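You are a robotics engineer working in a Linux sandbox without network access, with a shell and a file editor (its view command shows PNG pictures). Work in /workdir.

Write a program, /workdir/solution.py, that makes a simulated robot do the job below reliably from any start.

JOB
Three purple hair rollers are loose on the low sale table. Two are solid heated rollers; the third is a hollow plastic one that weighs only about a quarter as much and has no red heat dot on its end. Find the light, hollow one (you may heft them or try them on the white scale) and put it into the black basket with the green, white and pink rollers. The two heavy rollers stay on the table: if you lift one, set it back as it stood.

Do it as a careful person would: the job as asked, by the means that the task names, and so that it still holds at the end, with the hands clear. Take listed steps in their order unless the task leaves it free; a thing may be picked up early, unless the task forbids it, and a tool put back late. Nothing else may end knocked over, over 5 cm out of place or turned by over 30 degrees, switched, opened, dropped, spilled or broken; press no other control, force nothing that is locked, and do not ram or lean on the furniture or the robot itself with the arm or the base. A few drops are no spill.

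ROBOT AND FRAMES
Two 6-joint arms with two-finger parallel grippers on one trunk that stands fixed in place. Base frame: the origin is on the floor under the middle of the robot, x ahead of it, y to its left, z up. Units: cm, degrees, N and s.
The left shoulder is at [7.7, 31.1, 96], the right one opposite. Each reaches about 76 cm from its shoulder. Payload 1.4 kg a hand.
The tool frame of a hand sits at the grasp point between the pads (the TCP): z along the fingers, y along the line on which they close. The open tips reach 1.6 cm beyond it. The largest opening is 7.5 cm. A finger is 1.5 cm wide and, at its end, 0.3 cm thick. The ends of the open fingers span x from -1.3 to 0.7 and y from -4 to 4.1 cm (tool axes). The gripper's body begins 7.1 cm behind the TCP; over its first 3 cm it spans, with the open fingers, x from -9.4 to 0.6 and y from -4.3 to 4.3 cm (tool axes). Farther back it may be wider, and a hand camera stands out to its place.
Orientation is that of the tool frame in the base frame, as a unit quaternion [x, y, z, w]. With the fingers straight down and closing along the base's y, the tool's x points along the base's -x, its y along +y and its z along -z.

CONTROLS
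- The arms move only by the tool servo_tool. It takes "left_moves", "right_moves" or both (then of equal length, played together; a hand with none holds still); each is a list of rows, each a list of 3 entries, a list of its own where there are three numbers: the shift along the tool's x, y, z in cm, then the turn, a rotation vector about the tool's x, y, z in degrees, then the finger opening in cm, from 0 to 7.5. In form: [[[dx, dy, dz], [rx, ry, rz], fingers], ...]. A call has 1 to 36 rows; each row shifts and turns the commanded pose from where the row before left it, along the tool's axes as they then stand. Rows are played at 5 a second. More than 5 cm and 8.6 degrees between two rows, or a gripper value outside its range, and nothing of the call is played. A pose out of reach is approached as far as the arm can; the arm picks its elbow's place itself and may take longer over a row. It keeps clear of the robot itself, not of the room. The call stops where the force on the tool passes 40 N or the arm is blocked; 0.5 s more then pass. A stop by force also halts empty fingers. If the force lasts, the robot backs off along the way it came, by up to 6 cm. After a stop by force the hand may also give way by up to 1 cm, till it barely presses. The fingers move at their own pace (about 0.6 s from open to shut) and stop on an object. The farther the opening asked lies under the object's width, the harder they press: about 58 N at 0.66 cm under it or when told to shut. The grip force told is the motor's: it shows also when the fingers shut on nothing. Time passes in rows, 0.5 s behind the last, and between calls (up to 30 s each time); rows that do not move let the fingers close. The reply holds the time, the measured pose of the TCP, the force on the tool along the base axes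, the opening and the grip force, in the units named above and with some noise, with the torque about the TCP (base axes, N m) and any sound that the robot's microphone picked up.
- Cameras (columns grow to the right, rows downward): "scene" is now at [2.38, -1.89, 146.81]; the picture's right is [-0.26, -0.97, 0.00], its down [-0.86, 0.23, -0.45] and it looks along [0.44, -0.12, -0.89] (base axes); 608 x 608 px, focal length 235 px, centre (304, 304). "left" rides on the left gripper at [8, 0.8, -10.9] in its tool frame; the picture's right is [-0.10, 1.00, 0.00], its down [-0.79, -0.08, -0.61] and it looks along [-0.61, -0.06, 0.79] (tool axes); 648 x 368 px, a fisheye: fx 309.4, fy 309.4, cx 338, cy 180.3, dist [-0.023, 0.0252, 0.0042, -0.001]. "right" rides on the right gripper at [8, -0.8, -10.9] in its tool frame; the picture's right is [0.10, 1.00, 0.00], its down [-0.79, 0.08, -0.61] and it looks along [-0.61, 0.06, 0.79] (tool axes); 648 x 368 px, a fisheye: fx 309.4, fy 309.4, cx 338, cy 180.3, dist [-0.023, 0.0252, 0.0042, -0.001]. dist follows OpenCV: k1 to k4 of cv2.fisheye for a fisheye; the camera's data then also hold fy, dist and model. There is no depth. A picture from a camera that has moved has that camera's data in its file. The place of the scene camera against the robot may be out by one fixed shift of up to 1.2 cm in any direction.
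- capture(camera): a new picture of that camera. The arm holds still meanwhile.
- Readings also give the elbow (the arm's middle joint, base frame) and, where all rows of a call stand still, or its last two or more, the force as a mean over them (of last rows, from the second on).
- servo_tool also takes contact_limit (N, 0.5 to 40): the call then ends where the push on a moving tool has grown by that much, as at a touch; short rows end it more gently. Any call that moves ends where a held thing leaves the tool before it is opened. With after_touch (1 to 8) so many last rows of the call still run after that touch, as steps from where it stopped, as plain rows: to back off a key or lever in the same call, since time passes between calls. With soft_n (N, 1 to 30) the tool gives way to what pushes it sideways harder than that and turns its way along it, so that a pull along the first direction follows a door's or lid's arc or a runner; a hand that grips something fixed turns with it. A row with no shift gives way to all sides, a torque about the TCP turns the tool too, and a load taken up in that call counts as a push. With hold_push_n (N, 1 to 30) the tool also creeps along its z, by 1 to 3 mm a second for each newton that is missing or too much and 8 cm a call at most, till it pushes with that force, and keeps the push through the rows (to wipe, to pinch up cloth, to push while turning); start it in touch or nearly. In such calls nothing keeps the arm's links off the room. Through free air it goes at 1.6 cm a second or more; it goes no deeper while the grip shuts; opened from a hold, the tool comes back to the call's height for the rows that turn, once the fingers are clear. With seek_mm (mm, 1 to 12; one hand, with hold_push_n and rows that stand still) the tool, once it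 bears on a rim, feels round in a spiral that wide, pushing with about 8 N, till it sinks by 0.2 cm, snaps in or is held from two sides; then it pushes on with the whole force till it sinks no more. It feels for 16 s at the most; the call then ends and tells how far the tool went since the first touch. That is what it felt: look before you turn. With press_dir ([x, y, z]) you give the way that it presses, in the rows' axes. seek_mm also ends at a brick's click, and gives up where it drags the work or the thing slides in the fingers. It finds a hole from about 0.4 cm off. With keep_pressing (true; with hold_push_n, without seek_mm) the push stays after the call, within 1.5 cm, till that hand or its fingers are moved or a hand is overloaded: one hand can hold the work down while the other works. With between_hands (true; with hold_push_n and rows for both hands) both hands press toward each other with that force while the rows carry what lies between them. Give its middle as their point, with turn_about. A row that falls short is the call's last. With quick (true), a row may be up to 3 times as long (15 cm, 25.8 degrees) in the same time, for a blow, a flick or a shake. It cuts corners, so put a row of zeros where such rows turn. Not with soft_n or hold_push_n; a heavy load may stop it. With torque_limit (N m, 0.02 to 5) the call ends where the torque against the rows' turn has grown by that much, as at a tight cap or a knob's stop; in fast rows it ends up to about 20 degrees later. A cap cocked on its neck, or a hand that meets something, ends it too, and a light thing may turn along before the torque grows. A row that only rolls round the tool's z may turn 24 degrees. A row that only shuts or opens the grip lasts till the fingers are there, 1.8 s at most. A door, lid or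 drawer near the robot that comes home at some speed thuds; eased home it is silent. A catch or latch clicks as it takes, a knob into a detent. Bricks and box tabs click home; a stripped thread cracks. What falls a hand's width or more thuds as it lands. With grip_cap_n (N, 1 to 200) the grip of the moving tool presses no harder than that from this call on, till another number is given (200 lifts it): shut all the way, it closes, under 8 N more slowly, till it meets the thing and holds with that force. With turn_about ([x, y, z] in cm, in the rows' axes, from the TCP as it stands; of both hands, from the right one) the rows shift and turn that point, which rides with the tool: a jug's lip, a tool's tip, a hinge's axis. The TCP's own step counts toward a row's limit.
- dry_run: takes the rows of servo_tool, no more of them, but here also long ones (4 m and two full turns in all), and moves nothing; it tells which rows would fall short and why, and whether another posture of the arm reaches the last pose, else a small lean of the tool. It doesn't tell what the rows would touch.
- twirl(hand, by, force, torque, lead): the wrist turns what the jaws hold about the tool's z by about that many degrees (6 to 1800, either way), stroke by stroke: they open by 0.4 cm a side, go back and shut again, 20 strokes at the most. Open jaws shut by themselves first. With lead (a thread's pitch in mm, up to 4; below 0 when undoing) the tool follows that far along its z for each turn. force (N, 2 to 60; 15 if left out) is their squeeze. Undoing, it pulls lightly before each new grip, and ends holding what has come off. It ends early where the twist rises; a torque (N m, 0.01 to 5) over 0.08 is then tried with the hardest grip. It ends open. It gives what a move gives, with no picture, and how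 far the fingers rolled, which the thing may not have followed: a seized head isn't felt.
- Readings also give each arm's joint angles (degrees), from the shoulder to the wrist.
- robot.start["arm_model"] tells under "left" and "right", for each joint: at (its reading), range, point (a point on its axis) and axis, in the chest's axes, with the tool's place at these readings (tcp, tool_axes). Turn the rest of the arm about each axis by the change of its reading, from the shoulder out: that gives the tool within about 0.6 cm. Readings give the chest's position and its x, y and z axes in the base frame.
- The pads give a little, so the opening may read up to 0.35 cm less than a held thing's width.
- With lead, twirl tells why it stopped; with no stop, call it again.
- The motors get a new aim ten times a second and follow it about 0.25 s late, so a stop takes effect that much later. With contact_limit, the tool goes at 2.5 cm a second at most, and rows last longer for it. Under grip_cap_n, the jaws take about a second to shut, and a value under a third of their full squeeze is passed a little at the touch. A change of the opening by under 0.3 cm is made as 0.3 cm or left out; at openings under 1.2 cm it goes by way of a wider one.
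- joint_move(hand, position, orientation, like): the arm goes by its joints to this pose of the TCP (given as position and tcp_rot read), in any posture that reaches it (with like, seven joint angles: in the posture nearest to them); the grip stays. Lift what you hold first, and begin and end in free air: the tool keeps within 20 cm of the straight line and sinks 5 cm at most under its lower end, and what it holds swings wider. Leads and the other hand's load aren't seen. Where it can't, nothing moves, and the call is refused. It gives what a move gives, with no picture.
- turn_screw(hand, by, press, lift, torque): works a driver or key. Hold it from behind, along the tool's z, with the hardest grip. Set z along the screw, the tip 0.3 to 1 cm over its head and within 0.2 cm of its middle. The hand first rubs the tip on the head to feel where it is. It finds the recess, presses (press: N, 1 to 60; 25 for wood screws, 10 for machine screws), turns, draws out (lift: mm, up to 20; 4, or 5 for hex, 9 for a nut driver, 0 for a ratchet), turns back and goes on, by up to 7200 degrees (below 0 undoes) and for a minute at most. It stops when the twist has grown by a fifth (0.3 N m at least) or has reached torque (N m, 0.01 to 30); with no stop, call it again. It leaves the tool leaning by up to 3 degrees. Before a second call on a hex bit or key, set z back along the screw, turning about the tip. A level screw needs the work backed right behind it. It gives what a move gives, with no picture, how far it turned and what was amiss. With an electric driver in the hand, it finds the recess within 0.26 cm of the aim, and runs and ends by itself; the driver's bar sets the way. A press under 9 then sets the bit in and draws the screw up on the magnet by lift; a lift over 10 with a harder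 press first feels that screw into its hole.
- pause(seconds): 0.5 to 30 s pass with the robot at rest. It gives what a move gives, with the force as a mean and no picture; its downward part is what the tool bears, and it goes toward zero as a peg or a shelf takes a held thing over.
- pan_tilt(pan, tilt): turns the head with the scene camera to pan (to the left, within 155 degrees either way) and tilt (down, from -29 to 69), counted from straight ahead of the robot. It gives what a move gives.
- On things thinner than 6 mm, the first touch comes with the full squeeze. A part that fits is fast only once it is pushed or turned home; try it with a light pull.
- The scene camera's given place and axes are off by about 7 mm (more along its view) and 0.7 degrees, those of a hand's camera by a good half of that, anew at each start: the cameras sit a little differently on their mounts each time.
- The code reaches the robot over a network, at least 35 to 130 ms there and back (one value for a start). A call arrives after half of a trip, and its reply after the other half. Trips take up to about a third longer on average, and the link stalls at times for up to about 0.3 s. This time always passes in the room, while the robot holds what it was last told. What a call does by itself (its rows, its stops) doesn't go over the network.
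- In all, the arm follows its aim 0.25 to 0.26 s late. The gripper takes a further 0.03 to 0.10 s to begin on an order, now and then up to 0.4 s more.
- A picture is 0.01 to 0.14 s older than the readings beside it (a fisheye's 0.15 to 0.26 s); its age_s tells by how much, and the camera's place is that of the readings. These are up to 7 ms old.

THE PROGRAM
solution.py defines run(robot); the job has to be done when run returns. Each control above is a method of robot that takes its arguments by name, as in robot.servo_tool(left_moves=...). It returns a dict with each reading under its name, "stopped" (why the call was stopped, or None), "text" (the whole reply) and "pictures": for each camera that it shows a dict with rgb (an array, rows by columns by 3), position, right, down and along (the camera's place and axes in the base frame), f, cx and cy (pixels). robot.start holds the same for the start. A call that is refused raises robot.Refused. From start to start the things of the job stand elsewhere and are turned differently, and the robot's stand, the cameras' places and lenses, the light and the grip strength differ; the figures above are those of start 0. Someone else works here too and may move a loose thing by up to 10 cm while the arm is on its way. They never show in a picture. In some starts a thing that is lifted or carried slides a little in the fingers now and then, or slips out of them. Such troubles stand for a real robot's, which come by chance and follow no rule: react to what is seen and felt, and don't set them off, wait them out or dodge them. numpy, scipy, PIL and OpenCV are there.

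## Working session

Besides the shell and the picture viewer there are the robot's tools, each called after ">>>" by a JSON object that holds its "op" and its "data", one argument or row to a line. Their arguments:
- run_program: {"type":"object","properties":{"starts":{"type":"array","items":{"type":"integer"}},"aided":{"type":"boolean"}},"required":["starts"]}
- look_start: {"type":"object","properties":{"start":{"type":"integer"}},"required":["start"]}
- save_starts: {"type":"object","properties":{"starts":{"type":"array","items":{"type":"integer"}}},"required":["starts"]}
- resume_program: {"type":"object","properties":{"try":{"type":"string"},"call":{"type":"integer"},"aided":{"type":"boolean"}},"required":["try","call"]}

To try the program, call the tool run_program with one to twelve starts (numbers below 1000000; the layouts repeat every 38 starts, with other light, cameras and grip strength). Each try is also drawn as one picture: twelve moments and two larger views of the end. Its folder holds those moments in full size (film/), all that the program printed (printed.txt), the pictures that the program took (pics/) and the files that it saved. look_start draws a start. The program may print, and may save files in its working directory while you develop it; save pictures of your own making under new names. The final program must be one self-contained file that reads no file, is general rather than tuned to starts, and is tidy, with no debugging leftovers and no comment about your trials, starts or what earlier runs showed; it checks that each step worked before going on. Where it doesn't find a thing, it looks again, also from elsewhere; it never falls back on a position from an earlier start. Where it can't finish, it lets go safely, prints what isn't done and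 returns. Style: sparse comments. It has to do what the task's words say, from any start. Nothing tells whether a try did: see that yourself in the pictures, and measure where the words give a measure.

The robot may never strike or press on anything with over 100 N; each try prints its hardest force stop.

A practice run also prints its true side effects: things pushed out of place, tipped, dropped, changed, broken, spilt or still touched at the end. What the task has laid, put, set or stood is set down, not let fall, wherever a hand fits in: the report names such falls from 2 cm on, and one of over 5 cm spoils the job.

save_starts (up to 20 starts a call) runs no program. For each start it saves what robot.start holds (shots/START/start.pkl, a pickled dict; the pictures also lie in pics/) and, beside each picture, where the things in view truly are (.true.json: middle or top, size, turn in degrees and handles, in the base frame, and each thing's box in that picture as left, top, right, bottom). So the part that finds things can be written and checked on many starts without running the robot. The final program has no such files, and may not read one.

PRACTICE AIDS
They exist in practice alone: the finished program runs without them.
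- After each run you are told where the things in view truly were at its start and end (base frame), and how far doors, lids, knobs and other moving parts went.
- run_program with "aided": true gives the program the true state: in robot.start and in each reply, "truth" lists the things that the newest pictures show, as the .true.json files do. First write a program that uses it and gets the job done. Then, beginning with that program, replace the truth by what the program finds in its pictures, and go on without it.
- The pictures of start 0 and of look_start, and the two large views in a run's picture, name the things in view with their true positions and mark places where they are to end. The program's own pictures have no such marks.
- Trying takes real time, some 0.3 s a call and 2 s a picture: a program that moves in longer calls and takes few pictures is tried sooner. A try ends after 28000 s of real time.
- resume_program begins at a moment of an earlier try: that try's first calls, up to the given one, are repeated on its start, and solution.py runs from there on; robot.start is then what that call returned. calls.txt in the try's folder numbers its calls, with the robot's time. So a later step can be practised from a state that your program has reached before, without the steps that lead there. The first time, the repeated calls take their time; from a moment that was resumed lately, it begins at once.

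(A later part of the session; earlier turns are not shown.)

```bash
cd /workdir; sed -n 1,420p dev/main.py
```

```text
"""Put the hollow purple hair roller, the one without a red dot, into the black basket.

The cameras track the rollers, the basket and the hands' pose errors together. Grips and
paths are chosen for clearance; when no single grip serves both the pick and the basket,
the roller is stood on a free part of the table and taken again from there.
Units: cm, degrees, N.
"""
import copy
from collections import Counter, namedtuple

import cv2
import numpy as np
from scipy.ndimage import gaussian_filter1d, map_coordinates
from scipy.spatial.transform import Rotation

Shape = namedtuple("Shape", "flange barrel half")
Thing = namedtuple("Thing", "name colour shape centre axis")
Pick = namedtuple("Pick", "cost hand grip heading opening")

UP = np.array([0.0, 0.0, 1.0])
SIDE = {"left": 1, "right": -1}
TABLE = 70.0
HOLLOW = Shape(2.1, 1.9, 3.2)
HEATED = Shape(1.9, 1.5, 3.0)
ROLLERS = {"hollow": HOLLOW, "heated1": HEATED, "heated2": HEATED}

BASKET_HALF = np.array([13.65, 10.15])
BASKET_TAPER = 0.215
BASKET_WALL = 0.8
BASKET_FLOOR = TABLE + 0.3
RIM = TABLE + 10.0
STOCK = [(colour, along, across)
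         for colour, along in (("green", -7.95), ("white", -2.65), ("pink", 7.95))
         for across in (-3.5, 3.5)]
FREE_ROW = 2.65

UPPER_ARM, FOREARM, FOREARM_BEND, WRIST_LINK = 26.4, 25.22, np.radians(13.78), 7.4
WRIST_TO_TCP = np.array([4.45, 0.0, 16.6])
JOINT_PLAY = np.radians([0.2, 0.8, 0.3, 0.3, 0.3, 0.3])
OPEN = 7.5
SLACK = 1.6
GRIP_FORCE = 20.0
GRIP_DEPTH = 1.7
UNREACHABLE = 50.0
DOT_CONTRAST = 0.03


class Retry(Exception):
    """A step went wrong in a way that a new look and a new plan may mend."""


class GiveUp(Exception):
    """The job cannot be finished."""


# Geometry

def dot(a, b):
    return (a * b).sum(-1)


def unit(v):
    return v / np.maximum(np.linalg.norm(v, axis=-1, keepdims=True), 1e-9)


def vector(*parts):
    return np.stack(np.broadcast_arrays(*parts), -1).astype(float)


def level(angle):
    return vector(np.cos(np.radians(angle)), np.sin(np.radians(angle)), 0)


def bearing(v):
    return np.degrees(np.arctan2(v[..., 1], v[..., 0]))


def turn(rotvec):
    rotvec = np.array(rotvec, float)
    matrices = Rotation.from_rotvec(rotvec.reshape(-1, 3), degrees=True).as_matrix()
    return matrices.reshape(rotvec.shape + (3,))


def turn_between(a, b):
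    return Rotation.from_matrix(a.swapaxes(-1, -2) @ b).as_rotvec(degrees=True)


def apply(matrix, v):
    return (matrix @ v[..., None])[..., 0]


def corrected(p, rot, error):
    return p + apply(rot, error[..., :3]), rot @ turn(error[..., 3:])


def tool_axes(heading, tilt):
    """Fingers leaning from straight down toward `heading`, closing level."""
    heading, tilt = np.broadcast_arrays(heading, np.radians(tilt))
    z = level(heading) * np.sin(tilt)[..., None] - UP * np.cos(tilt)[..., None]
    y = level(heading + 90)
    return np.stack([np.cross(y, z), y, z], -1)


def raised(p, rot, lift, slant=0.0):
    """A pose higher up and `slant` times as far back, leaning more to stay in reach."""
    back = rot[..., 2] * [1, 1, 0]
    return p + lift * (UP - slant * back), rot @ turn([0, -0.55 * lift * (1 - slant), 0])


def corner_distance(a, b):
    return np.hypot(np.maximum(a, 0), np.maximum(b, 0)) + np.minimum(np.maximum(a, b), 0)


def disc(radius):
    return cv2.getStructuringElement(cv2.MORPH_ELLIPSE, (2 * radius + 1, 2 * radius + 1))


def minimise(cost, low, high, rows, tries):
    """Independent random searches, one per row; `cost` takes rows x tries x parameters."""
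    rng = np.random.default_rng(0)
    low, high = np.array(low, float), np.array(high, float)
    index = np.arange(rows)
    x = rng.uniform(low, high, (rows, tries, low.shape[-1]))
    for spread in (0.25, 0.12, 0.06, 0.03, 0.015, 0):
        costs = cost(x)
        best = x[index, costs.argmin(1)]
        x = np.clip(best[:, None] + spread * (high - low) * rng.normal(size=x.shape), low, high)
        x[:, 0] = best
    return best, costs.min(1)


# The arms

def arm_base(hand):
    return np.array([6.0, 30.0 * SIDE[hand], 96.0])


def joints_for(hand, p, rot):
    """Joint angles (radians; swing, three pitches, yaw, roll) and the reach left over."""
    wrist = p - rot @ WRIST_TO_TCP - arm_base(hand)
    out, across = level(bearing(wrist)), level(bearing(wrist) + 90)
    x, z = rot[..., 0], rot[..., 2]
    pitch = np.arctan2(dot(z, out), z[..., 2]) % (2 * np.pi)
    ahead = dot(wrist, out) - 2 - WRIST_LINK * np.sin(pitch)
    above = wrist[..., 2] - WRIST_LINK * np.cos(pitch)
    span = np.hypot(ahead, above)
    bend = np.arccos(np.clip((span ** 2 - UPPER_ARM ** 2 - FOREARM ** 2)
                             / (2 * UPPER_ARM * FOREARM), -1, 1))
    shoulder = np.arctan2(ahead, above) - np.arctan2(FOREARM * np.sin(bend),
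                                                     UPPER_ARM + FOREARM * np.cos(bend))
    elbow = bend + FOREARM_BEND
    x0 = out * np.cos(pitch)[..., None] - UP * np.sin(pitch)[..., None]
    joints = vector(np.radians(bearing(wrist)), shoulder, elbow, pitch - shoulder - elbow,
                    np.arcsin(np.clip(dot(z, across), -1, 1)),
                    np.arctan2(dot(x, np.cross(z, x0)), dot(x, x0)))
    return joints, UPPER_ARM + FOREARM - span


def links_for(hand, joints):
    """Shoulder, elbow and wrist points, and the tool's pose."""
    swing, shoulder, elbow, pitch, yaw, roll = np.moveaxis(joints[..., None], -2, 0)
    out, across = level(np.degrees(swing[..., 0])), level(np.degrees(swing[..., 0]) + 90)

    def link(angle):
        return out * np.sin(angle) + UP * np.cos(angle)

    last = shoulder + elbow + pitch
    points = np.cumsum([arm_base(hand) + 2 * out, UPPER_ARM * link(shoulder),
                        FOREARM * link(shoulder + elbow - FOREARM_BEND),
                        WRIST_LINK * link(last)], 0)
    z = link(last) * np.cos(yaw) + across * np.sin(yaw)
    x0 = link(last + np.pi / 2)
    x = x0 * np.cos(roll) + np.cross(z, x0) * np.sin(roll)
    rot = np.stack([x, np.cross(z, x), z], -1)
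    return points, points[-1] + rot @ WRIST_TO_TCP, rot


def reach_margin(hand, p, rot):
    """Room to the nearest limit of the arm, in cm or in tens of degrees."""
    joints, slack = joints_for(hand, p, rot)
    low, high = np.array([[-110, -30, 2, -88, -88, -118], [110, 118, 175, 88, 88, 118]])
    joints = np.degrees(joints)
    return np.minimum(slack, np.minimum(joints - low, high - joints).min(-1) / 10)


def finger_points(opening, sign):
    points = []
    for z, back, thick in ((1.5, -0.6, 0.3), (0.4, -1.4, 0.6), (-0.8, -2.4, 1.0), (-2, -3.6, 1.5),
                           (-3.3, -5.3, 2.2), (-4.8, -9.3, 3.3), (-6.4, -9.3, 3.3)):
        for x in np.linspace(back, 0.7, int((0.7 - back) / 2.2) + 2):
            layers = (0, 1) if z > -3 else (0, 0.5, 1) if x > 0 else (1,)
            points += [(x, sign * (opening / 2 + k * thick), z, 0) for k in layers]
    return np.array(points)


def hand_parts(hand, opening):
    """The hand as convex groups of balls (x, y, z, radius) in the tool frame."""
    y = 0.8 * SIDE[hand]
    return [finger_points(opening, 1), finger_points(opening, -1),
            np.array([(x, y, -7.6, 1) for x in (-8.4, -4.4, -0.4) for y in (-3.6, -1.2, 1.2, 3.6)]),
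            np.array([(-4.45, 0, z, 3) for z in (-10.5, -14, -18)]),
            np.array([(x, y, -12.1, 0.5) for x in np.arange(-1, 7.5, 1.2)] + [(8.7, y, -11.9, 1.5)])]


def held_pose(grip):
    """Centre and axis, in the tool frame, of a roller held as (x, y, z, tilt, skew)."""
    tilt, skew = np.radians(grip[..., 3]), np.radians(grip[..., 4])
    return grip[..., :3], vector(-np.sin(tilt) * np.cos(skew), np.sin(skew), -np.cos(tilt) * np.cos(skew))


def by_ends(grip):
    return abs(grip[..., 4]) > 45


def held_width(grip):
    return 2 * np.where(by_ends(grip), HOLLOW.half, HOLLOW.flange)


def release_opening(grip):
    return float(min(held_width(grip).max() + SLACK, OPEN))


def resting_tilt(grip):
    """The tool's tilt at which the held roller stands or lies flat."""
    return grip[..., 3] - 90 * (grip[..., 3] > 80)


def grip_choices(lying):
    """Families of grips on a roller at rest, each with what it costs in safety."""
    def family(tilts, above, turned, skew):
        return vector(above * np.sin(np.radians(tilts)), 0, above * np.cos(np.radians(tilts)),
                      tilts + turned, skew)

    if lying:
        tilts = np.arange(0, 57, 4.0)
        return [(family(tilts, 0.6, 90 - skew, skew), 0.002 * tilts) for skew in (0, 90)]
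    tilts, depths = (a.ravel() for a in np.meshgrid(np.arange(-4, 73, 3.0), [GRIP_DEPTH, 1.1, 0.5]))
    return [(family(tilts, HOLLOW.half - depths, 0, 0), 0.4 * (GRIP_DEPTH - depths) ** 2 + 0.002 * abs(tilts))]


def roller_points(grip):
    centre, axis = held_pose(grip)
    a = unit(np.cross([1, 0, 0] if by_ends(grip) else [0, 1, 0], axis))
    angle = np.radians(np.arange(0, 360, 30))[:, None]
    ring = HOLLOW.flange * (np.cos(angle) * a + np.sin(angle) * np.cross(axis, a))
    points = np.vstack([centre + k * HOLLOW.half * axis + ring for k in (-1, -0.35, 0.35, 1)])
    return np.c_[points, np.zeros(len(points))]


# Pictures

def sample(image, uv, order=0):
    return map_coordinates(image, [uv[..., 1], uv[..., 0]], order=order, output=np.float32)


def picture_axes(picture):
    axes = np.array([picture["right"], picture["down"], picture["along"]], float).T
    return Rotation.from_matrix(axes).as_matrix()


class View:
    """One picture, its colour classes, and the frame on which its camera is mounted."""

    def __init__(self, camera, picture, mount):
        self.camera, self.picture, self.mount = camera, picture, mount
        rot = picture_axes(picture) @ mount[1].T
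        self.frame = picture["position"] - rot @ mount[0], rot
        rgb = picture["rgb"].astype(np.float32) / 255
        top = rgb.max(2)
        grey = rgb[(top > 0.35) & (top < 0.98) & (np.ptp(rgb, axis=2) < 0.25 * top)]
        if len(grey) > 1000:
            rgb /= np.median(grey / grey.mean(1, keepdims=True), 0)
        self.rgb = cv2.GaussianBlur(rgb, (0, 0), 0.6)
        hue, sat, val = cv2.split(cv2.cvtColor(self.rgb, cv2.COLOR_RGB2HSV))
        masks = {"purple": (hue > 240) & (hue < np.where(val < 0.6, 312, 296)) & (sat > 0.22) & (val > 0.08),
                 "green": (hue > 125) & (hue < 170) & (sat > 0.25) & (val > 0.55),
                 "pink": (hue > 296) & (hue < 345) & (sat > 0.15) & (val > 0.65),
                 "white": (sat < 0.12) & (val > 0.68),
                 "bright": val > 0.33}
        self.masks = {name: mask.astype(np.float32) for name, mask in masks.items()}
        self.light = self.rgb.mean(2)
        self.purple = (self.rgb[..., 0] + self.rgb[..., 2]) / 2 - self.rgb[..., 1]
        self.clear = np.zeros(hue.shape, np.float32)
        self.clear[3:-3, 3:-3] = 1

    def eye(self, error):
        p, rot = corrected(*self.frame, error)
        return p + rot @ self.mount[0], rot @ self.mount[1]

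    def project(self, points, eye):
        """Pixels of points (..., n, 3) for an eye, or for one eye per leading index."""
        c = (points - eye[0][..., None, :]) @ eye[1]
        pic = self.picture
        if "dist" in pic:
            r = np.hypot(c[..., 0], c[..., 1]) + 1e-9
            angle = np.arctan2(r, c[..., 2])
            scale = angle * np.polyval([*pic["dist"][::-1], 1], np.minimum(angle, 1.4) ** 2) / r
        else:
            scale = 1 / np.maximum(c[..., 2], 1.0)
        return (c[..., :2] * scale[..., None] * [pic["f"], pic.get("fy", pic["f"])]
                + [pic["cx"] - 0.5, pic["cy"] - 0.5])

    def without(self, groups, eye):
        """This view less what these convex groups of balls cover."""
        covered = np.zeros(self.clear.shape, np.uint8)
        spokes = np.vstack([np.eye(3), -np.eye(3)])
        for balls in groups:
            points = (balls[:, None, :3] + balls[:, None, 3:] * spokes).reshape(-1, 3)
            uv = np.clip(self.project(points, eye), -5000, 5000).astype(np.int32)
            cv2.fillConvexPoly(covered, cv2.convexHull(uv), 1)
        view = copy.copy(self)
        view.clear = self.clear * (cv2.dilate(covered, disc(1)) == 0)
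        return view


def probes(thing, eye):
    """Points that should, and points that should not, show a thing's colour."""
    radius, barrel, half = thing.shape
    centre, axis = thing.centre[..., None, :], thing.axis[..., None, :]
    if thing.colour != "purple":
        ring = level(np.arange(0, 360, 60))
        top = centre + half * axis
        return top + np.vstack([[0, 0, 0], 0.7 * radius * ring]), top + (radius + 0.6) * ring
    to_eye = eye[0][..., None, :] - centre
    axis = axis * np.sign(dot(to_eye, axis))[..., None]
    side = unit(np.cross(axis, to_eye))
    near = np.cross(side, axis)
    inner = [(s * half, 0.75 * t * barrel, 0) for s in (-0.9, -0.3, 0.3, 0.9) for t in (-1, 0, 1)]
    inner += [(s * (half - 0.25), 0.35 * t * radius, -0.7 * s * radius)
              for s in (-1, 1) for t in (-1, 1)]
    outer = [(s * half, t * (radius + 0.5), 0) for s in (-0.8, 0, 0.8) for t in (-1, 1)]
    outer += [(s * (half + 0.4), 0.3 * t * radius, -s * (radius + 0.4))
              for s in (-1, 1) for t in (-1, 1)]
    return [centre + k[:, :1] * axis + k[:, 1:2] * side + k[:, 2:] * near
            for k in (np.array(inner), np.array(outer))]


def overlap(view, thing, eye):
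    """About 1 where the picture shows the thing, -1 where it shows bare table."""
    inner, outer = (view.project(points, eye) for points in probes(thing, eye))
    mask = view.masks[thing.colour]
    hit = sample(mask, inner, 1)
    miss = (1 - hit) * (sample(view.masks["bright"], inner) if thing.colour == "purple" else 0.5)
    spill = sample(mask, outer, 1) * sample(view.clear, outer)
    return ((hit - miss) * sample(view.clear, inner)).mean(-1) - 0.7 * spill.mean(-1)


def outline(thing, eye):
    """Points and tangents of a purple roller's silhouette, or of another's top edge."""
    radius, barrel, half = thing.shape
    centre, axis = thing.centre, thing.axis
    height = (eye - centre) @ axis
    near = unit(eye - centre - height * axis)
    side = np.cross(axis, near)
    distance = max((eye - centre) @ near, 1e-3)
    angle = np.radians(np.arange(7.5, 360, 15))[:, None]
    ring = np.cos(angle) * near + np.sin(angle) * side
    if thing.colour != "purple":
        return centre + half * axis + radius * ring, np.cross(axis, ring)
    points, tangents = [], []
    facing = np.cos(angle[:, 0]) - radius / distance
    for end in (1, -1):
        arc = ring[facing < -0.2 if end * height > half else facing > 0.2]
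        points.append(centre + end * half * axis + radius * arc)
        tangents.append(np.cross(axis, arc))
    if distance > radius:
        cos = barrel / distance
        for sign in (1, -1):
            line = (centre + barrel * (cos * near + sign * np.sqrt(1 - cos ** 2) * side)
                    + np.linspace(-1, 1, 9)[:, None] * (half - 0.8) * axis)
            for end in (half - 0.2, 0.2 - half):
                rays = line - eye
                crossing = eye + rays * ((end - height) / (rays @ axis + 1e-9))[:, None]
                line = line[np.linalg.norm(crossing - centre - end * axis, axis=1) > radius]
            points.append(line)
            tangents.append(np.tile(axis, (len(line), 1)))
    return np.vstack(points), np.vstack(tangents)


def find_edges(view, colour, uv, normals, span):
    """Where a colour ends along each outward normal, and whether it clearly does."""
    steps = np.arange(-span - 3, span + 3.1, 0.5)
    lines = uv[:, None] + steps[:, None] * normals[:, None]
    profile = sample(view.purple if colour == "purple" else view.light, lines, 1)
    inside, clear = sample(view.masks[colour], lines), sample(view.clear, lines)
    drop = -2 * gaussian_filter1d(profile, 1.5, axis=1, order=1)
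    k = np.arange(6, len(steps) - 6)
    strength = drop[:, k] * inside[:, k - 5] * (1 - inside[:, k + 5]) * clear[:, k - 5] * clear[:, k + 5]
    i, j = np.arange(len(uv)), k[strength.argmax(1)]
    before, peak, after = drop[i, j - 1], drop[i, j], drop[i, j + 1]
    shift = np.clip(0.5 * (before - after) / np.minimum(before - 2 * peak + after, -1e-9), -1, 1)
    return (uv + (steps[j] + 0.5 * shift)[:, None] * normals,
            strength.max(1) > (0.015 if colour == "purple" else 0.03))


# What is where

class World:
    """A joint estimate of the cameras' pose errors, the basket, the rollers and the grip."""

    SIZES = {"scene": 6, "left": 6, "right": 6, "basket": 3, "grip": 5, **dict.fromkeys(ROLLERS, 3)}

    def __init__(self):
        ends = np.cumsum(list(self.SIZES.values()))
        self.at = {name: slice(end - size, end) for (name, size), end in zip(self.SIZES.items(), ends)}
        self.x = np.zeros(ends[-1])
        self.cov = np.eye(ends[-1])
        self.reset("scene", 0, [0.8] * 3 + [0.6] * 3)
        for hand in SIDE:
            self.reset(hand, 0, [0.5] * 3 + [3] * 3)
        self.known = set()
        self.lying = set()
        self.holder = None
        self.frames = {}
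        self.table = None
        self.rng = np.random.default_rng(0)

    def __getitem__(self, name):
        return self.x[self.at[name]].copy()
```

```bash
cd /workdir; sed -n 420,830p dev/main.py
```

```text
    def reset(self, name, value, spread):
        block = self.at[name]
        self.x[block] = value
        self.cov[block] = self.cov[:, block] = 0
        self.loosen(name, spread)

    def loosen(self, name, spread):
        self.cov[self.at[name], self.at[name]] += np.diag(np.square(spread))

    def variants(self, name, values):
        x = np.tile(self.x, (len(values), 1))
        x[:, self.at[name]] = values
        return x

    def in_basket_frame(self, along, across, basket=None):
        basket = self["basket"] if basket is None else basket
        along, across = np.asarray(along)[..., None], np.asarray(across)[..., None]
        return basket * [1, 1, 0] + along * level(basket[..., 2]) + across * level(basket[..., 2] + 90)

    def outside_basket(self, points):
        """Level distance to the basket's outer wall, negative within."""
        basket = self["basket"]
        offset = points - basket * [1, 1, 0]
        inset = BASKET_TAPER * np.clip(RIM - points[..., 2], 0, RIM - TABLE)
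        return corner_distance(abs(offset @ level(basket[2])) - BASKET_HALF[0] + inset,
                               abs(offset @ level(basket[2] + 90)) - BASKET_HALF[1] + inset)

    def ground(self, points):
        return np.where(self.outside_basket(points * [1, 1, 0]) < 0, BASKET_FLOOR, TABLE)

    def parts(self, name, x=None, lying=None):
        """The rollers that one block of the state stands for."""
        x = self.x if x is None else x
        value = x[..., self.at[name]]
        up = UP + 0 * value[..., :1]
        if name == "basket":
            return [Thing(name, colour, HOLLOW, self.in_basket_frame(along, across, value)
                          + (BASKET_FLOOR + HOLLOW.half) * UP, up) for colour, along, across in STOCK]
        if name == "grip":
            p, rot = corrected(*self.frames[self.holder], x[..., self.at[self.holder]])
            centre, axis = held_pose(value)
            return [Thing(name, "purple", HOLLOW, p + apply(rot, centre), apply(rot, axis))]
        shape = ROLLERS[name]
        lying = name in self.lying if lying is None else lying
        height = self.ground(value) + (shape.flange if lying else shape.half)
        return [Thing(name, "purple", shape, vector(value[..., 0], value[..., 1], height),
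                      level(value[..., 2]) if lying else up)]

    def roller(self):
        return self.parts("hollow")[0]

    def distance(self, points, without=(), table=True):
        """From points to the nearest obstacle."""
        wall = abs(self.outside_basket(points) + BASKET_WALL / 2) - BASKET_WALL / 2
        nearest = corner_distance(wall, points[..., 2] - RIM)
        if table:
            nearest = np.minimum(nearest, points[..., 2] - TABLE)
        for name in self.known.difference(without):
            for thing in self.parts(name):
                offset = points - thing.centre
                along = offset @ thing.axis
                radial = np.sqrt(np.maximum(np.einsum("...i,...i", offset, offset) - along ** 2, 0))
                nearest = np.minimum(nearest, corner_distance(radial - thing.shape.flange,
                                                              abs(along) - thing.shape.half))
        return nearest

    def in_sight(self, view, thing, points, eye):
        steps = np.arange(0.7, 22, 0.5)
        rays = points[:, None] + steps[:, None] * unit(eye[0] - points)[:, None]
        before_eye = steps < np.linalg.norm(eye[0] - points, axis=1)[:, None]
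        blocked = self.distance(rays, (thing.name,), table=False) < np.minimum(0.1 * steps, 0.6)
        seen = ~(blocked & before_eye).any(1) & (sample(view.clear, view.project(points, eye)) > 0)
        if thing.colour != "purple":
            seen &= unit(eye[0] - points)[:, 2] > 0.25
        return seen

    def absent(self, view, name):
        """Whether the picture shows mostly something else where a thing should be."""
        eye = view.eye(self[view.camera])
        shares = []
        for thing in self.parts(name):
            points = probes(thing, eye)[0]
            seen, uv = self.in_sight(view, thing, points, eye), view.project(points, eye)
            other = sample(view.masks[thing.colour], uv) == 0
            if thing.colour == "purple":
                other &= sample(view.masks["bright"], uv) > 0
            shares.append([seen.mean(), (seen & other).mean()])
        seen, other = np.mean(shares, 0)
        return other > max(0.35, 0.55 * seen)

    def misfits(self, view, name):
        """Whether a thing's outline is in sight and yet runs off the picture's edges."""
        span = 2 if view.camera == "scene" else 3
        seen, found = np.hstack([self.trace(view, thing, span)[3:] for thing in self.parts(name)])
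        return seen.sum() >= 20 and found.sum() < 0.25 * seen.sum()

    def hiding(self, view, names):
        """The view less these purple rollers."""
        eye = view.eye(self[view.camera])
        groups = [outline(self.parts(name)[0], eye[0])[0] for name in names]
        return view.without([np.c_[g, np.full(len(g), 0.3 * (name == "grip"))]
                             for name, g in zip(names, groups)], eye)

    def unladen(self, view):
        return self.hiding(view, ["grip"]) if self.holder else view

    def search(self, view, name, values, steps, lying=None):
        """The best of the values for one block, polished within the given steps."""
        eye = view.eye(self[view.camera])
        for scale in (0.6, 0.3, 0):
            things = self.parts(name, self.variants(name, values), lying)
            scores = np.mean([overlap(view, thing, eye) for thing in things], 0)
            best = values[scores.argmax()]
            values = best + scale * np.array(steps) * self.rng.normal(size=(200, len(best)))
            values[0] = best
        return best, scores.max()

    @staticmethod
    def grid(centre, radius, step, angles=(0,)):
        line = np.arange(-radius, radius + 0.01, step)
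        cells = np.stack(np.meshgrid(line, line, angles), -1).reshape(-1, 3)
        return cells[np.hypot(cells[:, 0], cells[:, 1]) <= radius] + centre * [1, 1, 0]

    def find_basket(self, view):
        eye = view.eye(self[view.camera])
        cells = self.grid(np.array([45.0, 0, 0]), 95, 1.2)
        tops = Thing("basket", "green", HOLLOW, cells + (BASKET_FLOOR + HOLLOW.half) * UP, UP + 0 * cells)
        greens = cells[overlap(view, tops, eye) > 0.4]
        if not len(greens):
            return False
        yaws = np.arange(0, 360, 6)
        values = np.vstack([(greens[:, None] - along * level(yaws) - across * level(yaws + 90)
                             + yaws[:, None] * UP).reshape(-1, 3) for _, along, across in STOCK[:2]])
        best, score = self.search(view, "basket", values, [1, 1, 5])
        if score < 0.5:
            return False
        self.reset("basket", best, [2, 2, 8])
        self.known.add("basket")
        return True

    def find_roller(self, view, name, centre, radius, better_than=0.45, may_lie=False):
        eye = view.eye(self[view.camera])
        view = self.hiding(view, [other for other in self.known - {name, "basket"}
                                  if overlap(view, self.parts(other)[0], eye) > 0.15])
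        results = []
        for lying in (False, True) if may_lie else (name in self.lying,):
            values = self.grid(centre, radius, 1.0, np.arange(0, 180, 20) if lying else (0,))
            free = self.distance(values * [1, 1, 0] + (TABLE + 2) * UP, (name,), table=False) > 1
            best, score = self.search(view, name, values[free], [1, 1, 15 * lying], lying)
            results.append((score - 0.05 * (lying and may_lie), lying, best))
        score, lying, best = max(results, key=lambda result: result[0])
        if score < better_than:
            return False
        self.reset(name, best, [2, 2, 20])
        self.known.add(name)
        self.lying = self.lying - {name} | ({name} if lying else set())
        return True

    def dot_contrast(self, view, name):
        """How much redder the middle of a roller's top is than the rest; None if unseen."""
        eye = view.eye(self[view.camera])
        thing = self.parts(name)[0]
        top = thing.centre + thing.shape.half * UP
        ring = level(np.arange(0, 360, 30))
        points = top + np.vstack([[0, 0, 0], 0.35 * ring, 0.7 * ring, 1.4 * ring])
        if (name in self.lying or unit(eye[0] - top)[2] < 0.3
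                or not self.in_sight(view, thing, points[:25], eye).all()):
            return None
        uv = view.project(points, eye)
        red, blue = sample(view.rgb[..., 0], uv, 1), sample(view.rgb[..., 2], uv, 1)
        redness = (red - blue) / (red + blue + 1e-3)
        return np.sort(redness[:25])[-2] - np.median(redness[25:])

    def identify(self, view):
        """Find the three purple rollers and name the one without a dot."""
        self.known -= set(ROLLERS)
        for name in [*ROLLERS, *ROLLERS]:
            if not self.find_roller(view, name, self["basket"], 48, 0.35):
                self.known -= set(ROLLERS)
                return False
        contrasts = [self.dot_contrast(view, name) for name in ROLLERS]
        if None in contrasts or sum(c > DOT_CONTRAST for c in contrasts) != 2:
            self.known -= set(ROLLERS)
            return False
        places = [self[name] for name in ROLLERS]
        for name, k in zip(ROLLERS, np.argsort(contrasts)):
            self.reset(name, places[k], [2, 2, 20])
        for name in ROLLERS:
            self.find_roller(view, name, self[name], 2, 0)
        return True

    def align(self, view):
        """A rough camera error, from where the colours lie in the picture."""
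        block, eye = self.at[view.camera], view.eye(self[view.camera])
        things = [thing for name in sorted(self.known) for thing in self.parts(name)
                  if self.in_sight(view, thing, probes(thing, eye)[0], eye).mean() > 0.4]
        root = np.linalg.cholesky(self.cov[block, block])
        best = np.zeros(6)
        for scale in (1.3, 0.5, 0.25):
            draws = best + scale * self.rng.normal(size=(500, 6))
            draws[0] = best
            eyes = view.eye(self[view.camera] + draws @ root.T)
            fit = sum(overlap(view, thing, eyes) for thing in things)
            best = draws[(fit - 0.02 * dot(draws, draws)).argmax()]
        return self[view.camera] + root @ best

    def measure_grip(self, view):
        """Fit how the roller sits in the fingers, from the camera of the hand that holds it."""
        steps = np.array([0.5, 0, 0.5, 0, 0])
        values = self["grip"] + 2 * steps * self.rng.normal(size=(800, 5))
        values[0] = self["grip"]
        scores = overlap(view, self.parts("grip", self.variants("grip", values))[0], view.eye(self[view.camera]))
        best = (scores - 0.05 * np.linalg.norm(values - values[0], axis=1)).argmax()
        self.loosen("grip", [0.7, 0.2, 0.7, 2.5, 1])
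        if scores[best] > 0.4:
            self.refine(view, ["grip"], grip=values[best])

    def refine(self, view, names, **start):
        """Fit the outlines of the named things to the picture's edges."""
        block = self.at[view.camera]
        prior, prior_info = self.x.copy(), np.linalg.inv(self.cov)
        for name, value in start.items():
            self.x[self.at[name]] = value
        noise = 1.0 if view.camera == "scene" else 2.0
        for span in (4, 3, 2, 2) if view.camera == "scene" else (12, 8, 5, 3, 3):
            marks = self.edge_marks(view, names, span)
            if not marks:
                self.x = prior
                return
            for _ in range(2):
                nudged = self.x + np.vstack([np.zeros(len(prior)), 0.01 * np.eye(len(prior))])
                eyes = view.eye(nudged[:, block])
                things = {name: self.parts(name, nudged) for name in names}
                misfit = []
                for name, k, axis, offsets, normals, edges in marks:
                    thing = things[name][k]
                    swing = np.cross(axis, thing.axis)[:, None]
                    points = thing.centre[:, None] + offsets + np.cross(swing, offsets)
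                    misfit.append(dot(view.project(points, eyes) - edges, normals))
                misfit = np.hstack(misfit)
                slope = (misfit[1:] - misfit[0]) / 0.01
                weight = 1 / (1 + (3 * misfit[0] / span) ** 2) / noise ** 2
                info = prior_info + (slope * weight) @ slope.T
                self.x -= np.linalg.solve(info, slope @ (weight * misfit[0]) + prior_info @ (self.x - prior))
        self.cov = np.linalg.inv(info)

    def trace(self, view, thing, span):
        """Outline points, their normals and edges in the picture, and which are seen and found."""
        eye = view.eye(self[view.camera])
        points, tangents = outline(thing, eye[0])
        uv = view.project(points, eye)
        normals = unit(view.project(points + 0.05 * tangents, eye) - uv)[:, ::-1] * [1, -1]
        normals *= np.sign(dot(normals, uv - uv.mean(0)))[:, None]
        edges, found = find_edges(view, thing.colour, uv, normals, span)
        seen = self.in_sight(view, thing, points, eye)
        return points, normals, edges, seen, seen & found

    def edge_marks(self, view, names, span):
        marks = []
        for name in names:
            for k, thing in enumerate(self.parts(name)):
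                points, normals, edges, _, good = self.trace(view, thing, span)
                if good.sum() >= 6:
                    marks.append((name, k, thing.axis, points[good] - thing.centre, normals[good], edges[good]))
        return marks

    def update(self, view, watch=()):
        """Take in a picture, or else return the things that it does not show where they were."""
        for name in self.known:
            self.loosen(name, [0.1, 0.1, 0.3])
        before, rest = (self.x.copy(), self.cov.copy()), self.unladen(view)
        self.refine(rest, sorted(self.known), **{view.camera: self.align(rest)})
        lost = {name for name in self.known
                if self.absent(rest, name) or name in watch and self.misfits(rest, name)}
        if lost:
            self.x, self.cov = before
        elif self.holder not in (None, view.camera):
            self.refine(view, ["grip"])
        return lost

    def map_table(self, view):
        """Spots on the table top, each with its distance from anything that is not."""
        line = np.arange(-55, 55, 0.5)
        cells = np.stack(np.meshgrid(line, line, [0]), -1)[:, :, 0] + self["basket"] * [1, 1, 0]
        uv = view.project(cells + TABLE * UP, view.eye(self["scene"]))
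        red, green, blue = (sample(view.rgb[..., k], uv, 1) + 0.02 for k in range(3))
        yellow = cv2.GaussianBlur(np.log((red + green) / 2 / blue), (0, 0), 1)
        plain = (sample(view.clear * view.masks["bright"], uv) > 0) & (abs(yellow) < 0.25)

        corners = self.in_basket_frame(*(np.array([[1, 1, -1, -1], [1, -1, 1, -1]]) * (BASKET_HALF[:, None] - 4)))
        feet = np.vstack([corners] + [self[name] for name in ROLLERS])
        between = np.zeros(yellow.shape, np.uint8)
        cv2.fillConvexPoly(between, cv2.convexHull(np.int32(2 * (feet - cells[0, 0])[:, :2])), 1)
        between = cv2.dilate(between, disc(3))
        top = between.copy()
        bare = plain & (between > 0) & (self.outside_basket(cells + RIM * UP) > 1)
        far = plain & (cv2.dilate(between, disc(40)) == 0)
        if bare.any() and far.any():
            wood, floor = np.percentile(yellow[bare], 65), np.median(yellow[far])
            if wood - floor > 0.02:
                like = plain & (yellow > wood - 0.4 * (wood - floor)) & (yellow < wood + 0.05)
                like = cv2.morphologyEx(np.uint8(like), cv2.MORPH_OPEN, disc(4))
                _, labels = cv2.connectedComponents(like | between)
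                top = np.uint8(labels == labels[between > 0][0])
                top = cv2.morphologyEx(top, cv2.MORPH_CLOSE, disc(8))
        inset = cv2.distanceTransform(top, cv2.DIST_L2, 5)[::5, ::5] / 2
        self.table = cells[::5, ::5][inset > 4], inset[inset > 4]


# Planning

def risk(clearance):
    return 2 * np.exp(-np.maximum(clearance, -1) / 0.7) + 5 * np.maximum(-1 - clearance, 0)


class Planner:
    """Rates and chooses true tool poses."""

    def __init__(self, world):
        self.world = world
        self.spots, self.onward = np.zeros((0, 3)), np.zeros(0)

    def commanded(self, hand, p, rot):
        error = self.world[hand]
        rot = rot @ turn(-error[3:])
        return p - rot @ error[:3], rot

    def carried(self, hand, opening):
        held = [roller_points(self.world["grip"])] if self.world.holder == hand else []
        return np.vstack(hand_parts(hand, opening) + held)

    def clearance(self, balls, p, rot, without=(), table=True):
        points = p[..., None, :] + balls[:, :3] @ rot.swapaxes(-1, -2)
        gaps = points[..., 2] - RIM - balls[:, 3]
        low = gaps < 3
        gaps[low] = (self.world.distance(points[low], without, table)
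                     - np.broadcast_to(balls[:, 3], low.shape)[low])
        return gaps.min(-1)

    def station_cost(self, hand, p, rot, opening, slant):
        """Cost of working at tool poses and of the last stretch down to them."""
        path = [raised(p, rot, lift, slant) for lift in (0, 2, 5)]
        margin = np.min([reach_margin(hand, *self.commanded(hand, *pose)) for pose in path], 0)
        cost = UNREACHABLE - margin
        ok = margin > 0.25
        balls = np.vstack(hand_parts(hand, opening))
        gap = np.min([self.clearance(balls, q[ok], r[ok], ("hollow",)) for q, r in path], 0)
        swing = np.degrees(abs(joints_for(hand, p[ok], rot[ok])[0][:, 5]))
        cost[ok] = (np.minimum(risk(gap), 20) + 0.6 * np.exp(-margin[ok] / 0.5)
                    + 0.1 * (swing / 90) ** 2)
        return cost

    @staticmethod
    def pick_pose(centre, heading, grip):
        rot = tool_axes(heading, resting_tilt(grip))
        return centre - apply(rot, grip[..., :3]), rot

    def picks(self, hand, centres, grips, opening, around=None, span=115):
        """For each row of resting places and grips: the best heading and its cost."""
        centres, grips = centres.reshape(-1, 1, 3), grips.reshape(-1, 1, 5)
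        around = bearing(centres.mean((0, 1)) - arm_base(hand)) if around is None else around

        def cost(x):
            return self.station_cost(hand, *self.pick_pose(centres, x[..., 0], grips), opening, 1.0)

        best, costs = minimise(cost, [around - span], [around + span], max(len(centres), len(grips)), 14)
        return best[:, 0], costs + risk((opening - held_width(grips[:, 0])) / 2 + 0.6)

    def square_heading(self, hand, grip):
        """The heading nearest to straight out that suits a grip on the lying roller."""
        radial = bearing(self.world.roller().centre - arm_base(hand))
        return radial + (self.world["hollow"][2] + grip[4] - radial + 90) % 180 - 90

    def put_pose(self, place, grip):
        """The tool's pose at a place (along and across the basket, heading, drop, lean)."""
        foot = self.world.in_basket_frame(place[..., 0], place[..., 1])
        rot = tool_axes(place[..., 2], resting_tilt(grip) + place[..., 4])
        rise = np.minimum(abs(apply(rot, held_pose(grip)[1])[..., 2]), 1)
        height = (self.world.ground(foot) + place[..., 3]
                  + HOLLOW.half * rise + HOLLOW.flange * np.sqrt(1 - rise ** 2))
        return foot + height[..., None] * UP - apply(rot, grip[..., :3]), rot

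    def puts(self, hand, grips, spots=None, tries=40):
        """For each row of grips and table spots: the best place and its cost. No spots: the basket."""
        world, grips = self.world, grips.reshape(-1, 1, 5)
        upright = not by_ends(grips).any() and grips[..., 3].max() <= 80
        lean = 50 if by_ends(grips).any() else 14
        if spots is None:
            middle = vector([FREE_ROW], 0, bearing(world["basket"] - arm_base(hand)), 0, 0)
            span = np.array([1.5, 5, 115, 1.2 if upright else 3.5, lean])
        else:
            offset, yaw = spots - world["basket"] * [1, 1, 0], world["basket"][2]
            middle = vector(offset @ level(yaw), offset @ level(yaw + 90), bearing(spots - arm_base(hand)), 0, 0)
            span = np.array([1, 1, 115, 0, lean])

        def tidied(x):
            return vector(x[..., 0], x[..., 1], x[..., 2], np.maximum(x[..., 3], 0),
                          x[..., 4] - np.clip(x[..., 4], -6, 6))

        def cost(x):
            place = tidied(x)
            p, rot = self.put_pose(place, grips)
            centre, axis = held_pose(grips)
            room = np.min([world.distance(p + apply(rot, centre + k * axis), ("hollow",), table=False)
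                           for k in (-1.8, 1.8)], 0) - HOLLOW.flange
            return (self.station_cost(hand, p, rot, release_opening(grips), 0.0) + 0.7 * risk(room)
                    + 0.4 * place[..., 3] + 0.2 * place[..., 3] ** 2
                    + 0.008 * place[..., 4] ** 2 * ~by_ends(grips))

        best, costs = minimise(cost, (middle - span)[:, None], (middle + span)[:, None],
```

```bash
cd /workdir; sed -n 830,1240p dev/main.py
```

```text
        best, costs = minimise(cost, (middle - span)[:, None], (middle + span)[:, None],
                               max(len(grips), len(middle)), tries)
        return tidied(best), costs

    def plan(self, relay_cost):
        """The next pick; also rates the table spots at which the roller could change hands."""
        world, roller = self.world, self.world.roller()
        lying = "hollow" in world.lying
        picks, finals, direct = [], [], []
        for hand in SIDE:
            for grips, grip_costs in grip_choices(lying):
                limits = (self.square_heading(hand, grips[0]), 0) if lying else ()
                options = [(*self.picks(hand, roller.centre, grips, opening, *limits), opening)
                           for opening in {OPEN, release_opening(grips)}]
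                for k, put_cost in enumerate(self.puts(hand, grips)[1]):
                    headings, costs, opening = min(options, key=lambda option: option[1][k])
                    picks.append(Pick(costs[k] + grip_costs[k], hand, grips[k], headings[k], opening))
                    direct.append(picks[-1]._replace(cost=picks[-1].cost + put_cost))
                    finals.append(picks[-1]._replace(cost=grip_costs[k] + put_cost))

        def cheapest(options, count):
            return sorted(options, key=lambda option: option.cost)[:count]

        spots, inset = world.table
        free = world.distance(spots + (TABLE + 2) * UP, ("hollow",), table=False) > 4
        free &= world.outside_basket(spots + RIM * UP) > 3
        self.spots, relayed = spots[free], []
        if free.any():
            centres = self.spots + roller.centre[2] * UP
            self.onward = np.min([self.picks(final.hand, centres, final.grip, OPEN)[1] + final.cost
                                  for final in cheapest(finals, 4)], 0)
            self.onward += (relay_cost + 1.5 * np.exp(-inset[free] / 3)
                            + 0.004 * np.linalg.norm(centres - roller.centre, axis=1))
            for hand in SIDE:
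                for pick in cheapest([pick for pick in picks if pick.hand == hand], 3):
                    costs = self.puts(hand, pick.grip, self.spots, 16)[1] + self.onward
                    relayed.append(pick._replace(cost=pick.cost + costs.min()))
        return cheapest(direct + relayed, 1)[0]

    def place(self, hand, basket):
        """Where best to set the roller down as it is held now, and at what cost."""
        grip, options = self.world["grip"], []
        if basket:
            options.append(self.puts(hand, grip, None, 600))
        if len(self.spots):
            places, costs = self.puts(hand, grip, self.spots, 24)
            options.append((places, costs + np.minimum(self.onward, 10)))
        if not options:
            return None, UNREACHABLE
        places, costs = (np.concatenate(part) for part in zip(*options))
        return places[costs.argmin()], costs.min()

    def sweep(self, hand, start, end):
        """Poses from one to another: straight where the arm can, else by its joints."""
        twist = turn_between(start[1], end[1])
        count = int(max(np.linalg.norm(end[0] - start[0]) / 0.7, np.linalg.norm(twist) / 1.5)) + 2
        share = np.linspace(0, 1, count)[:, None]
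        p, rot = start[0] + share * (end[0] - start[0]), start[1] @ turn(share * twist)
        margin = reach_margin(hand, *self.commanded(hand, p, rot))
        if margin.min() < min(margin[0], margin[-1], 0.3) - 0.1:
            first, last = (joints_for(hand, *self.commanded(hand, *pose))[0] for pose in (start, end))
            p, rot = corrected(*links_for(hand, first + share * (last - first))[1:], self.world[hand])
        return p, rot

    def within_reach(self, hand, p, rot):
        inward = unit(arm_base(hand) - (p - rot @ WRIST_TO_TCP)) * [1, 1, 0]
        for _ in range(40):
            if reach_margin(hand, *self.commanded(hand, p, rot)) > 0.2:
                break
            p = p + 0.4 * inward
        return p, rot

    def route(self, hand, start, end, opening):
        """Waypoints to a pose, by the lowest way that keeps clear of things."""
        balls = self.carried(hand, opening)

        def gaps(waypoints):
            legs = [self.sweep(hand, a, b) for a, b in zip([start] + waypoints, waypoints)]
            return np.concatenate([self.clearance(balls, *leg) for leg in legs])

        def aloft(pose, height):
            if height <= pose[0][2]:
                return []
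            return [self.within_reach(hand, *raised(*pose, lift))
                    for lift in np.arange(height - pose[0][2], 0, -5)[::-1]]

        ends = min(self.clearance(balls, *start), self.clearance(balls, *end))
        rated = []
        for height in (0, *np.arange(TABLE + 8, TABLE + 27, 2)):
            rise, fall = aloft(start, height), aloft(end, height)[::-1]
            waypoints = rise + fall + [end]
            cruise = self.clearance(balls, *self.sweep(hand, (rise or [start])[-1], (fall + [end])[0]))
            worst = min(gaps(waypoints).min() - min(ends, 1.5) + 0.3, cruise.min() - 2)
            if worst >= 0:
                return waypoints
            rated.append((worst, waypoints))
        return max(rated, key=lambda option: option[0])[1]


# Doing it

class Job:
    def __init__(self, robot):
        self.robot = robot
        self.readings = dict(robot.start)
        self.world = World()
        self.planner = Planner(self.world)
        self.fingers = {hand: OPEN for hand in SIDE}
        self.lead = {hand: np.zeros(6) for hand in SIDE}
        self.alarms = Counter()
        self.toward = self.readings["head pan, tilt"][0]
        self.mounts = {"scene": (np.zeros(3), np.eye(3))}
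        for hand in SIDE:
            (p, rot), picture = self.reading(hand), robot.start["pictures"][hand]
            self.mounts[hand] = rot.T @ (picture["position"] - p), rot.T @ picture_axes(picture)

    def reading(self, hand):
        return (np.array(self.readings[hand + "_position"], float),
                Rotation.from_quat(self.readings[hand + "_tcp_rot"]).as_matrix())

    def pose(self, hand):
        return corrected(*self.reading(hand), self.world[hand])

    def opening(self, hand):
        return self.readings[hand + "_opening"]

    def servo(self, hand, rows, **options):
        for k in range(0, len(rows), 36):
            reply = self.robot.servo_tool(**{hand + "_moves": rows[k:k + 36]}, **options)
            self.readings.update(reply)
            if reply["stopped"]:
                self.lead[hand] = np.zeros(6)
            if self.world.holder == hand and self.opening(hand) < 2.5:
                self.world.holder = None
                raise Retry("the roller slipped out of the fingers")
            if reply["stopped"]:
                raise Retry("the move was " + reply["stopped"])

    def move(self, hand, waypoints, step=2.5, start=None):
        """Through true tool poses at about `step` cm a row, leading each joint by its play."""
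        legs = [self.planner.sweep(hand, a, b) for a, b in zip([start or self.pose(hand)] + waypoints, waypoints)]
        p, rot = self.planner.commanded(hand, *(np.concatenate(part) for part in zip(*legs)))
        effort = np.maximum(np.linalg.norm(np.diff(p, axis=0), axis=1) / step,
                            np.linalg.norm(turn_between(rot[:-1], rot[1:]), axis=1) / (2 * step))
        effort = np.r_[0, np.cumsum(effort + 1e-6)]
        share = np.linspace(0, 1, int(1.3 * effort[-1]) + 4)
        share -= 0.6 * np.sin(2 * np.pi * share) / (2 * np.pi)
        joints = np.array([np.interp(share * effort[-1], effort, joint) for joint in joints_for(hand, p, rot)[0].T]).T
        leads = [self.lead[hand]]
        for change in np.diff(joints, axis=0):
            leads.append(np.clip(leads[-1] + 8 * change, -JOINT_PLAY, JOINT_PLAY))
        self.lead[hand] = leads[-1]
        self.world.loosen(hand, [0.1 + 0.008 * step * effort[-1]] * 3 + [0.2 + 0.025 * step * effort[-1]] * 3)
        self.servo(hand, self.rows(hand, joints + leads) + [self.rest(hand)])

    def rows(self, hand, joints):
        _, p, rot = links_for(hand, joints)
        shifts = apply(rot[:-1].swapaxes(1, 2), np.diff(p, axis=0))
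        return [[shift.tolist(), twist.tolist(), self.fingers[hand]]
                for shift, twist in zip(shifts, turn_between(rot[:-1], rot[1:]))]

    def rest(self, hand):
        return [[0, 0, 0], [0, 0, 0], self.fingers[hand]]

    def step(self, hand, pose):
        """A short, slow move; it is taken back if the hand is held up."""
        before = self.pose(hand)
        if np.linalg.norm(pose[0] - before[0]) > 8 or np.linalg.norm(turn_between(before[1], pose[1])) > 18:
            raise Retry("the hand is too far from its aim")
        self.move(hand, [pose], 0.8)
        if self.pose(hand)[0][2] - pose[0][2] > 1.5:
            self.move(hand, [before], 0.8, start=pose)
            raise Retry("something is in the hand's way")

    def descend(self, hand, target, lifts, slant, watch=()):
        """Down to `target()`; each step also makes up for the last, so the joints need not reverse."""
        for _ in range(3):
            for lift in lifts:
                self.step(hand, raised(*target(), lift, slant))
                self.look_around(hand, watch)
            miss = self.pose(hand)[0] - target()[0]
            if abs(miss[2]) < 0.35 and np.hypot(miss[0], miss[1]) < 0.55:
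                return
            lifts = (0,) if miss[2] > 0.2 else (2.2, 0.9, 0)
        if np.linalg.norm(miss) > 0.9:
            raise Retry("the hand does not get to its aim")

    def withdraw(self, hand):
        """Straight up, till the hand and what it holds are above everything on the table."""
        p, rot = self.pose(hand)
        balls = self.planner.carried(hand, self.opening(hand))
        lift = RIM + 0.5 - (p[2] + balls[:, :3] @ rot[2] - balls[:, 3]).min()
        if lift > 0.5:
            self.move(hand, [self.planner.within_reach(hand, *raised(p, rot, part))
                             for part in np.arange(lift, 0, -3)[::-1]], 1.0)

    def travel(self, hand, pose):
        self.move(hand, self.planner.route(hand, self.pose(hand), pose, self.opening(hand)),
                  1.8 if self.world.holder == hand else 2.5)

    def set_fingers(self, hand, opening):
        """The joints' lead is taken out first, or the jolt of the fingers lets the arm sink by it."""
        joints = joints_for(hand, *self.reading(hand))[0]
        rows = self.rows(hand, joints + [self.lead[hand], np.zeros(6)])
        self.lead[hand], self.fingers[hand] = np.zeros(6), round(float(opening), 1)
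        self.servo(hand, rows + [self.rest(hand)] * 2, grip_cap_n=GRIP_FORCE)

    def view(self, camera):
        """A new picture, less what the arms cover."""
        world = self.world
        view = View(camera, self.robot.capture(camera=camera)["pictures"][camera], self.mounts[camera])
        groups = []
        for hand in SIDE:
            own = hand == camera
            world.frames[hand] = view.frame if own else self.reading(hand)
            p, rot = corrected(*world.frames[hand], world[hand])
            parts = hand_parts(hand, self.opening(hand))[:3 if own else None]
            groups += [np.c_[p + part[:, :3] @ rot.T, part[:, 3] + (0.25 if own else 0.5)] for part in parts]
            if not own:
                links = np.c_[links_for(hand, joints_for(hand, *self.reading(hand))[0])[0], [5, 6, 6, 7]]
                groups += [links[k:k + 2] for k in range(3)]
        return view.without(groups, view.eye(world[camera]))

    def look(self, camera, watch=(), measure_grip=False):
        """Take in a new picture; a camera that keeps missing the same thing is not believed."""
        world, view = self.world, self.view(camera)
        if measure_grip:
            world.measure_grip(view)
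        lost = sorted(name for name in world.update(view, watch) if self.alarms[camera, name] < 2)
        if lost:
            self.alarms.update((camera, name) for name in lost)
            world.known.difference_update(lost)
            raise Retry("not where it was: " + ", ".join(lost))
        return view

    def look_around(self, hand, watch=()):
        """With the working hand's camera and, if it holds the roller, with the others too."""
        for camera in self.mounts:
            if camera == hand or self.world.holder:
                self.look(camera, watch)

    def park(self, hand):
        """Beside the head camera's line of sight to the table, the hand camera facing it."""
        base, sign = arm_base(hand), SIDE[hand]
        aside = sign * base @ level(self.toward + 90)
        swing = self.toward + sign * np.degrees(np.arcsin(np.clip((31 - aside) / 28, -1, 0.7)))
        p = base + 26 * level(swing) + 4 * UP
        pose = p, tool_axes(bearing(70 * level(self.toward) - p), 15)
        if np.linalg.norm(self.pose(hand)[0] - p) < 2.5:
            return
        if "basket" in self.world.known:
            self.travel(hand, pose)
        else:
            self.move(hand, [pose])

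    def survey(self):
        """With the free hands aside, find everything; look from elsewhere for what is missing."""
        world = self.world
        pan, tilt = self.readings["head pan, tilt"]
        for k, offset in enumerate((0, 0, -20, 20, -40, 40)):
            if k:
                if "basket" in world.known:
                    self.toward = float(np.clip(bearing(world["basket"]) + offset / 3, -50, 10))
                    pan = self.toward
                self.readings.update(self.robot.pan_tilt(pan=float(pan + offset), tilt=52))
                world.loosen("scene", [0.5] * 3 + [0.3] * 3)
            for hand in SIDE:
                if hand != world.holder:
                    self.park(hand)
            if any(self.find_all(self.view(camera)) for camera in (self.mounts if world.table else ["scene"])):
                return
        raise GiveUp("could not find the basket and the three purple rollers")

    def find_all(self, view):
        world = self.world
        wanted = {"basket", *ROLLERS} - ({"hollow"} if world.holder else set())
        if world.table:
            world.known -= world.update(view, ["basket"])
            if world.known == wanted:
                return True
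        rest = world.unladen(view)
        if "basket" not in world.known and not world.find_basket(rest):
            return False
        if not world.table and not world.identify(rest):
            return False
        for name in sorted(wanted - world.known):
            world.find_roller(rest, name, world["basket"], 50, may_lie=True)
        world.known -= world.update(view)
        if not world.table and world.known == wanted:
            world.map_table(rest)
        return world.known == wanted

    def pick(self, plan):
        world, planner, hand = self.world, self.planner, plan.hand
        heading = plan.heading

        def target():
            square = "hollow" in world.lying
            return planner.pick_pose(world.roller().centre,
                                     planner.square_heading(hand, plan.grip) if square else heading, plan.grip)

        self.set_fingers(hand, plan.opening)
        self.travel(hand, raised(*planner.pick_pose(world.roller().centre, heading, plan.grip),
                                 TABLE + 12.5 - world.roller().centre[2] - np.linalg.norm(plan.grip[:3]), 1.0))
        self.look("scene")
        contrast = world.dot_contrast(self.look(hand, ["hollow"]), "hollow")
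        if contrast is not None and contrast > 3 * DOT_CONTRAST:
            world.table = None
            raise Retry("this roller has a red dot")
        heading = planner.picks(hand, world.roller().centre, plan.grip, plan.opening, heading, 8)[0][0]
        self.descend(hand, target, (6, 3.5, 1.2, 0)["hollow" not in world.lying:], 1.0, ["hollow"])
        self.set_fingers(hand, 0)
        p, rot = self.pose(hand)
        grip = np.r_[rot.T @ (world.roller().centre - p) * [1, 0, 1], plan.grip[3:]]
        if abs(self.opening(hand) - held_width(grip)) > 0.8:
            raise Retry("the fingers did not close on the roller")
        world.reset("grip", grip, [0.1, 0.3, 0.1, 1, 1])
        world.known.discard("hollow")
        world.holder = hand
        self.move(hand, [planner.within_reach(hand, *raised(*self.pose(hand), 2.8))], 0.8)

    def put(self, hand, basket=True):
        world, planner = self.world, self.planner

        def target():
            return planner.put_pose(place, world["grip"])

        self.look(hand, measure_grip=True)
        for _ in range(3):
            grip = world["grip"]
            place, cost = planner.place(hand, basket)
            if cost > UNREACHABLE / 2:
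                raise Retry("there is no way to set the roller down as it is held")
            inside = world.outside_basket(world.in_basket_frame(place[0], place[1])) < 0
            lifts = (8.8, 7.3, 3.5, 1.2, 0) if inside else (2.8, 1.2, 0)
            watch = ["basket"] if inside else []
            self.travel(hand, planner.within_reach(hand, *raised(*target(), lifts[0])))
            self.look(hand, measure_grip=True)
            self.look_around(hand, watch)
            if np.all(abs(world["grip"] - grip) < [0.6, 0.6, 0.6, 6, 6]):
                break
        self.descend(hand, target, lifts[1:], 0.0, watch)
        self.let_go(hand)

    def let_go(self, hand):
        world = self.world
        p, rot = self.pose(hand)
        centre, axis = held_pose(world["grip"])
        world.holder = None
        world.reset("hollow", [*(p + rot @ centre)[:2], bearing(rot @ axis)], [0.7, 0.7, 10])
        world.known.add("hollow")
        world.lying -= {"hollow"}
        if abs(rot[2] @ axis) < 0.5:
            world.lying.add("hollow")
        self.set_fingers(hand, release_opening(world["grip"]))
        self.withdraw(hand)

    def back_off(self):
        for hand in SIDE:
            if hand != self.world.holder and self.fingers[hand] == 0 and self.opening(hand) > 1:
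                self.set_fingers(hand, min(self.opening(hand) + SLACK, OPEN))
            self.withdraw(hand)

    def delivered(self):
        return self.world.outside_basket(self.world.roller().centre) < -1

    def do(self):
        world = self.world
        puts, troubled = 0, False
        for _ in range(12):
            try:
                if troubled:
                    self.back_off()
                self.survey()
                if not world.holder:
                    if self.delivered():
                        return
                    for hand in SIDE:
                        self.look(hand)
                    plan = self.planner.plan(0.3 + puts)
                    if plan.cost > UNREACHABLE / 2:
                        raise GiveUp("the hollow roller is out of reach")
                    self.pick(plan)
                self.put(world.holder)
                puts, troubled = puts + 1, False
            except Retry as trouble:
                print("Trying again:", trouble)
                troubled = True
        raise GiveUp("the hollow roller is still not in the basket")

    def stand_down(self):
        """Leave whatever is held on the table and take the hands away."""
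        for action in (self.back_off, lambda: self.world.holder and self.put(self.world.holder, basket=False),
                       lambda: [self.park(hand) for hand in SIDE if hand != self.world.holder]):
            try:
                action()
            except (Retry, self.robot.Refused) as trouble:
                print("While standing down:", trouble)


def run(robot):
    job = Job(robot)
    try:
        job.do()
        print("Done: the hollow roller is in the basket.")
    except (GiveUp, robot.Refused) as trouble:
        job.stand_down()
        print("Not done:", trouble)
```

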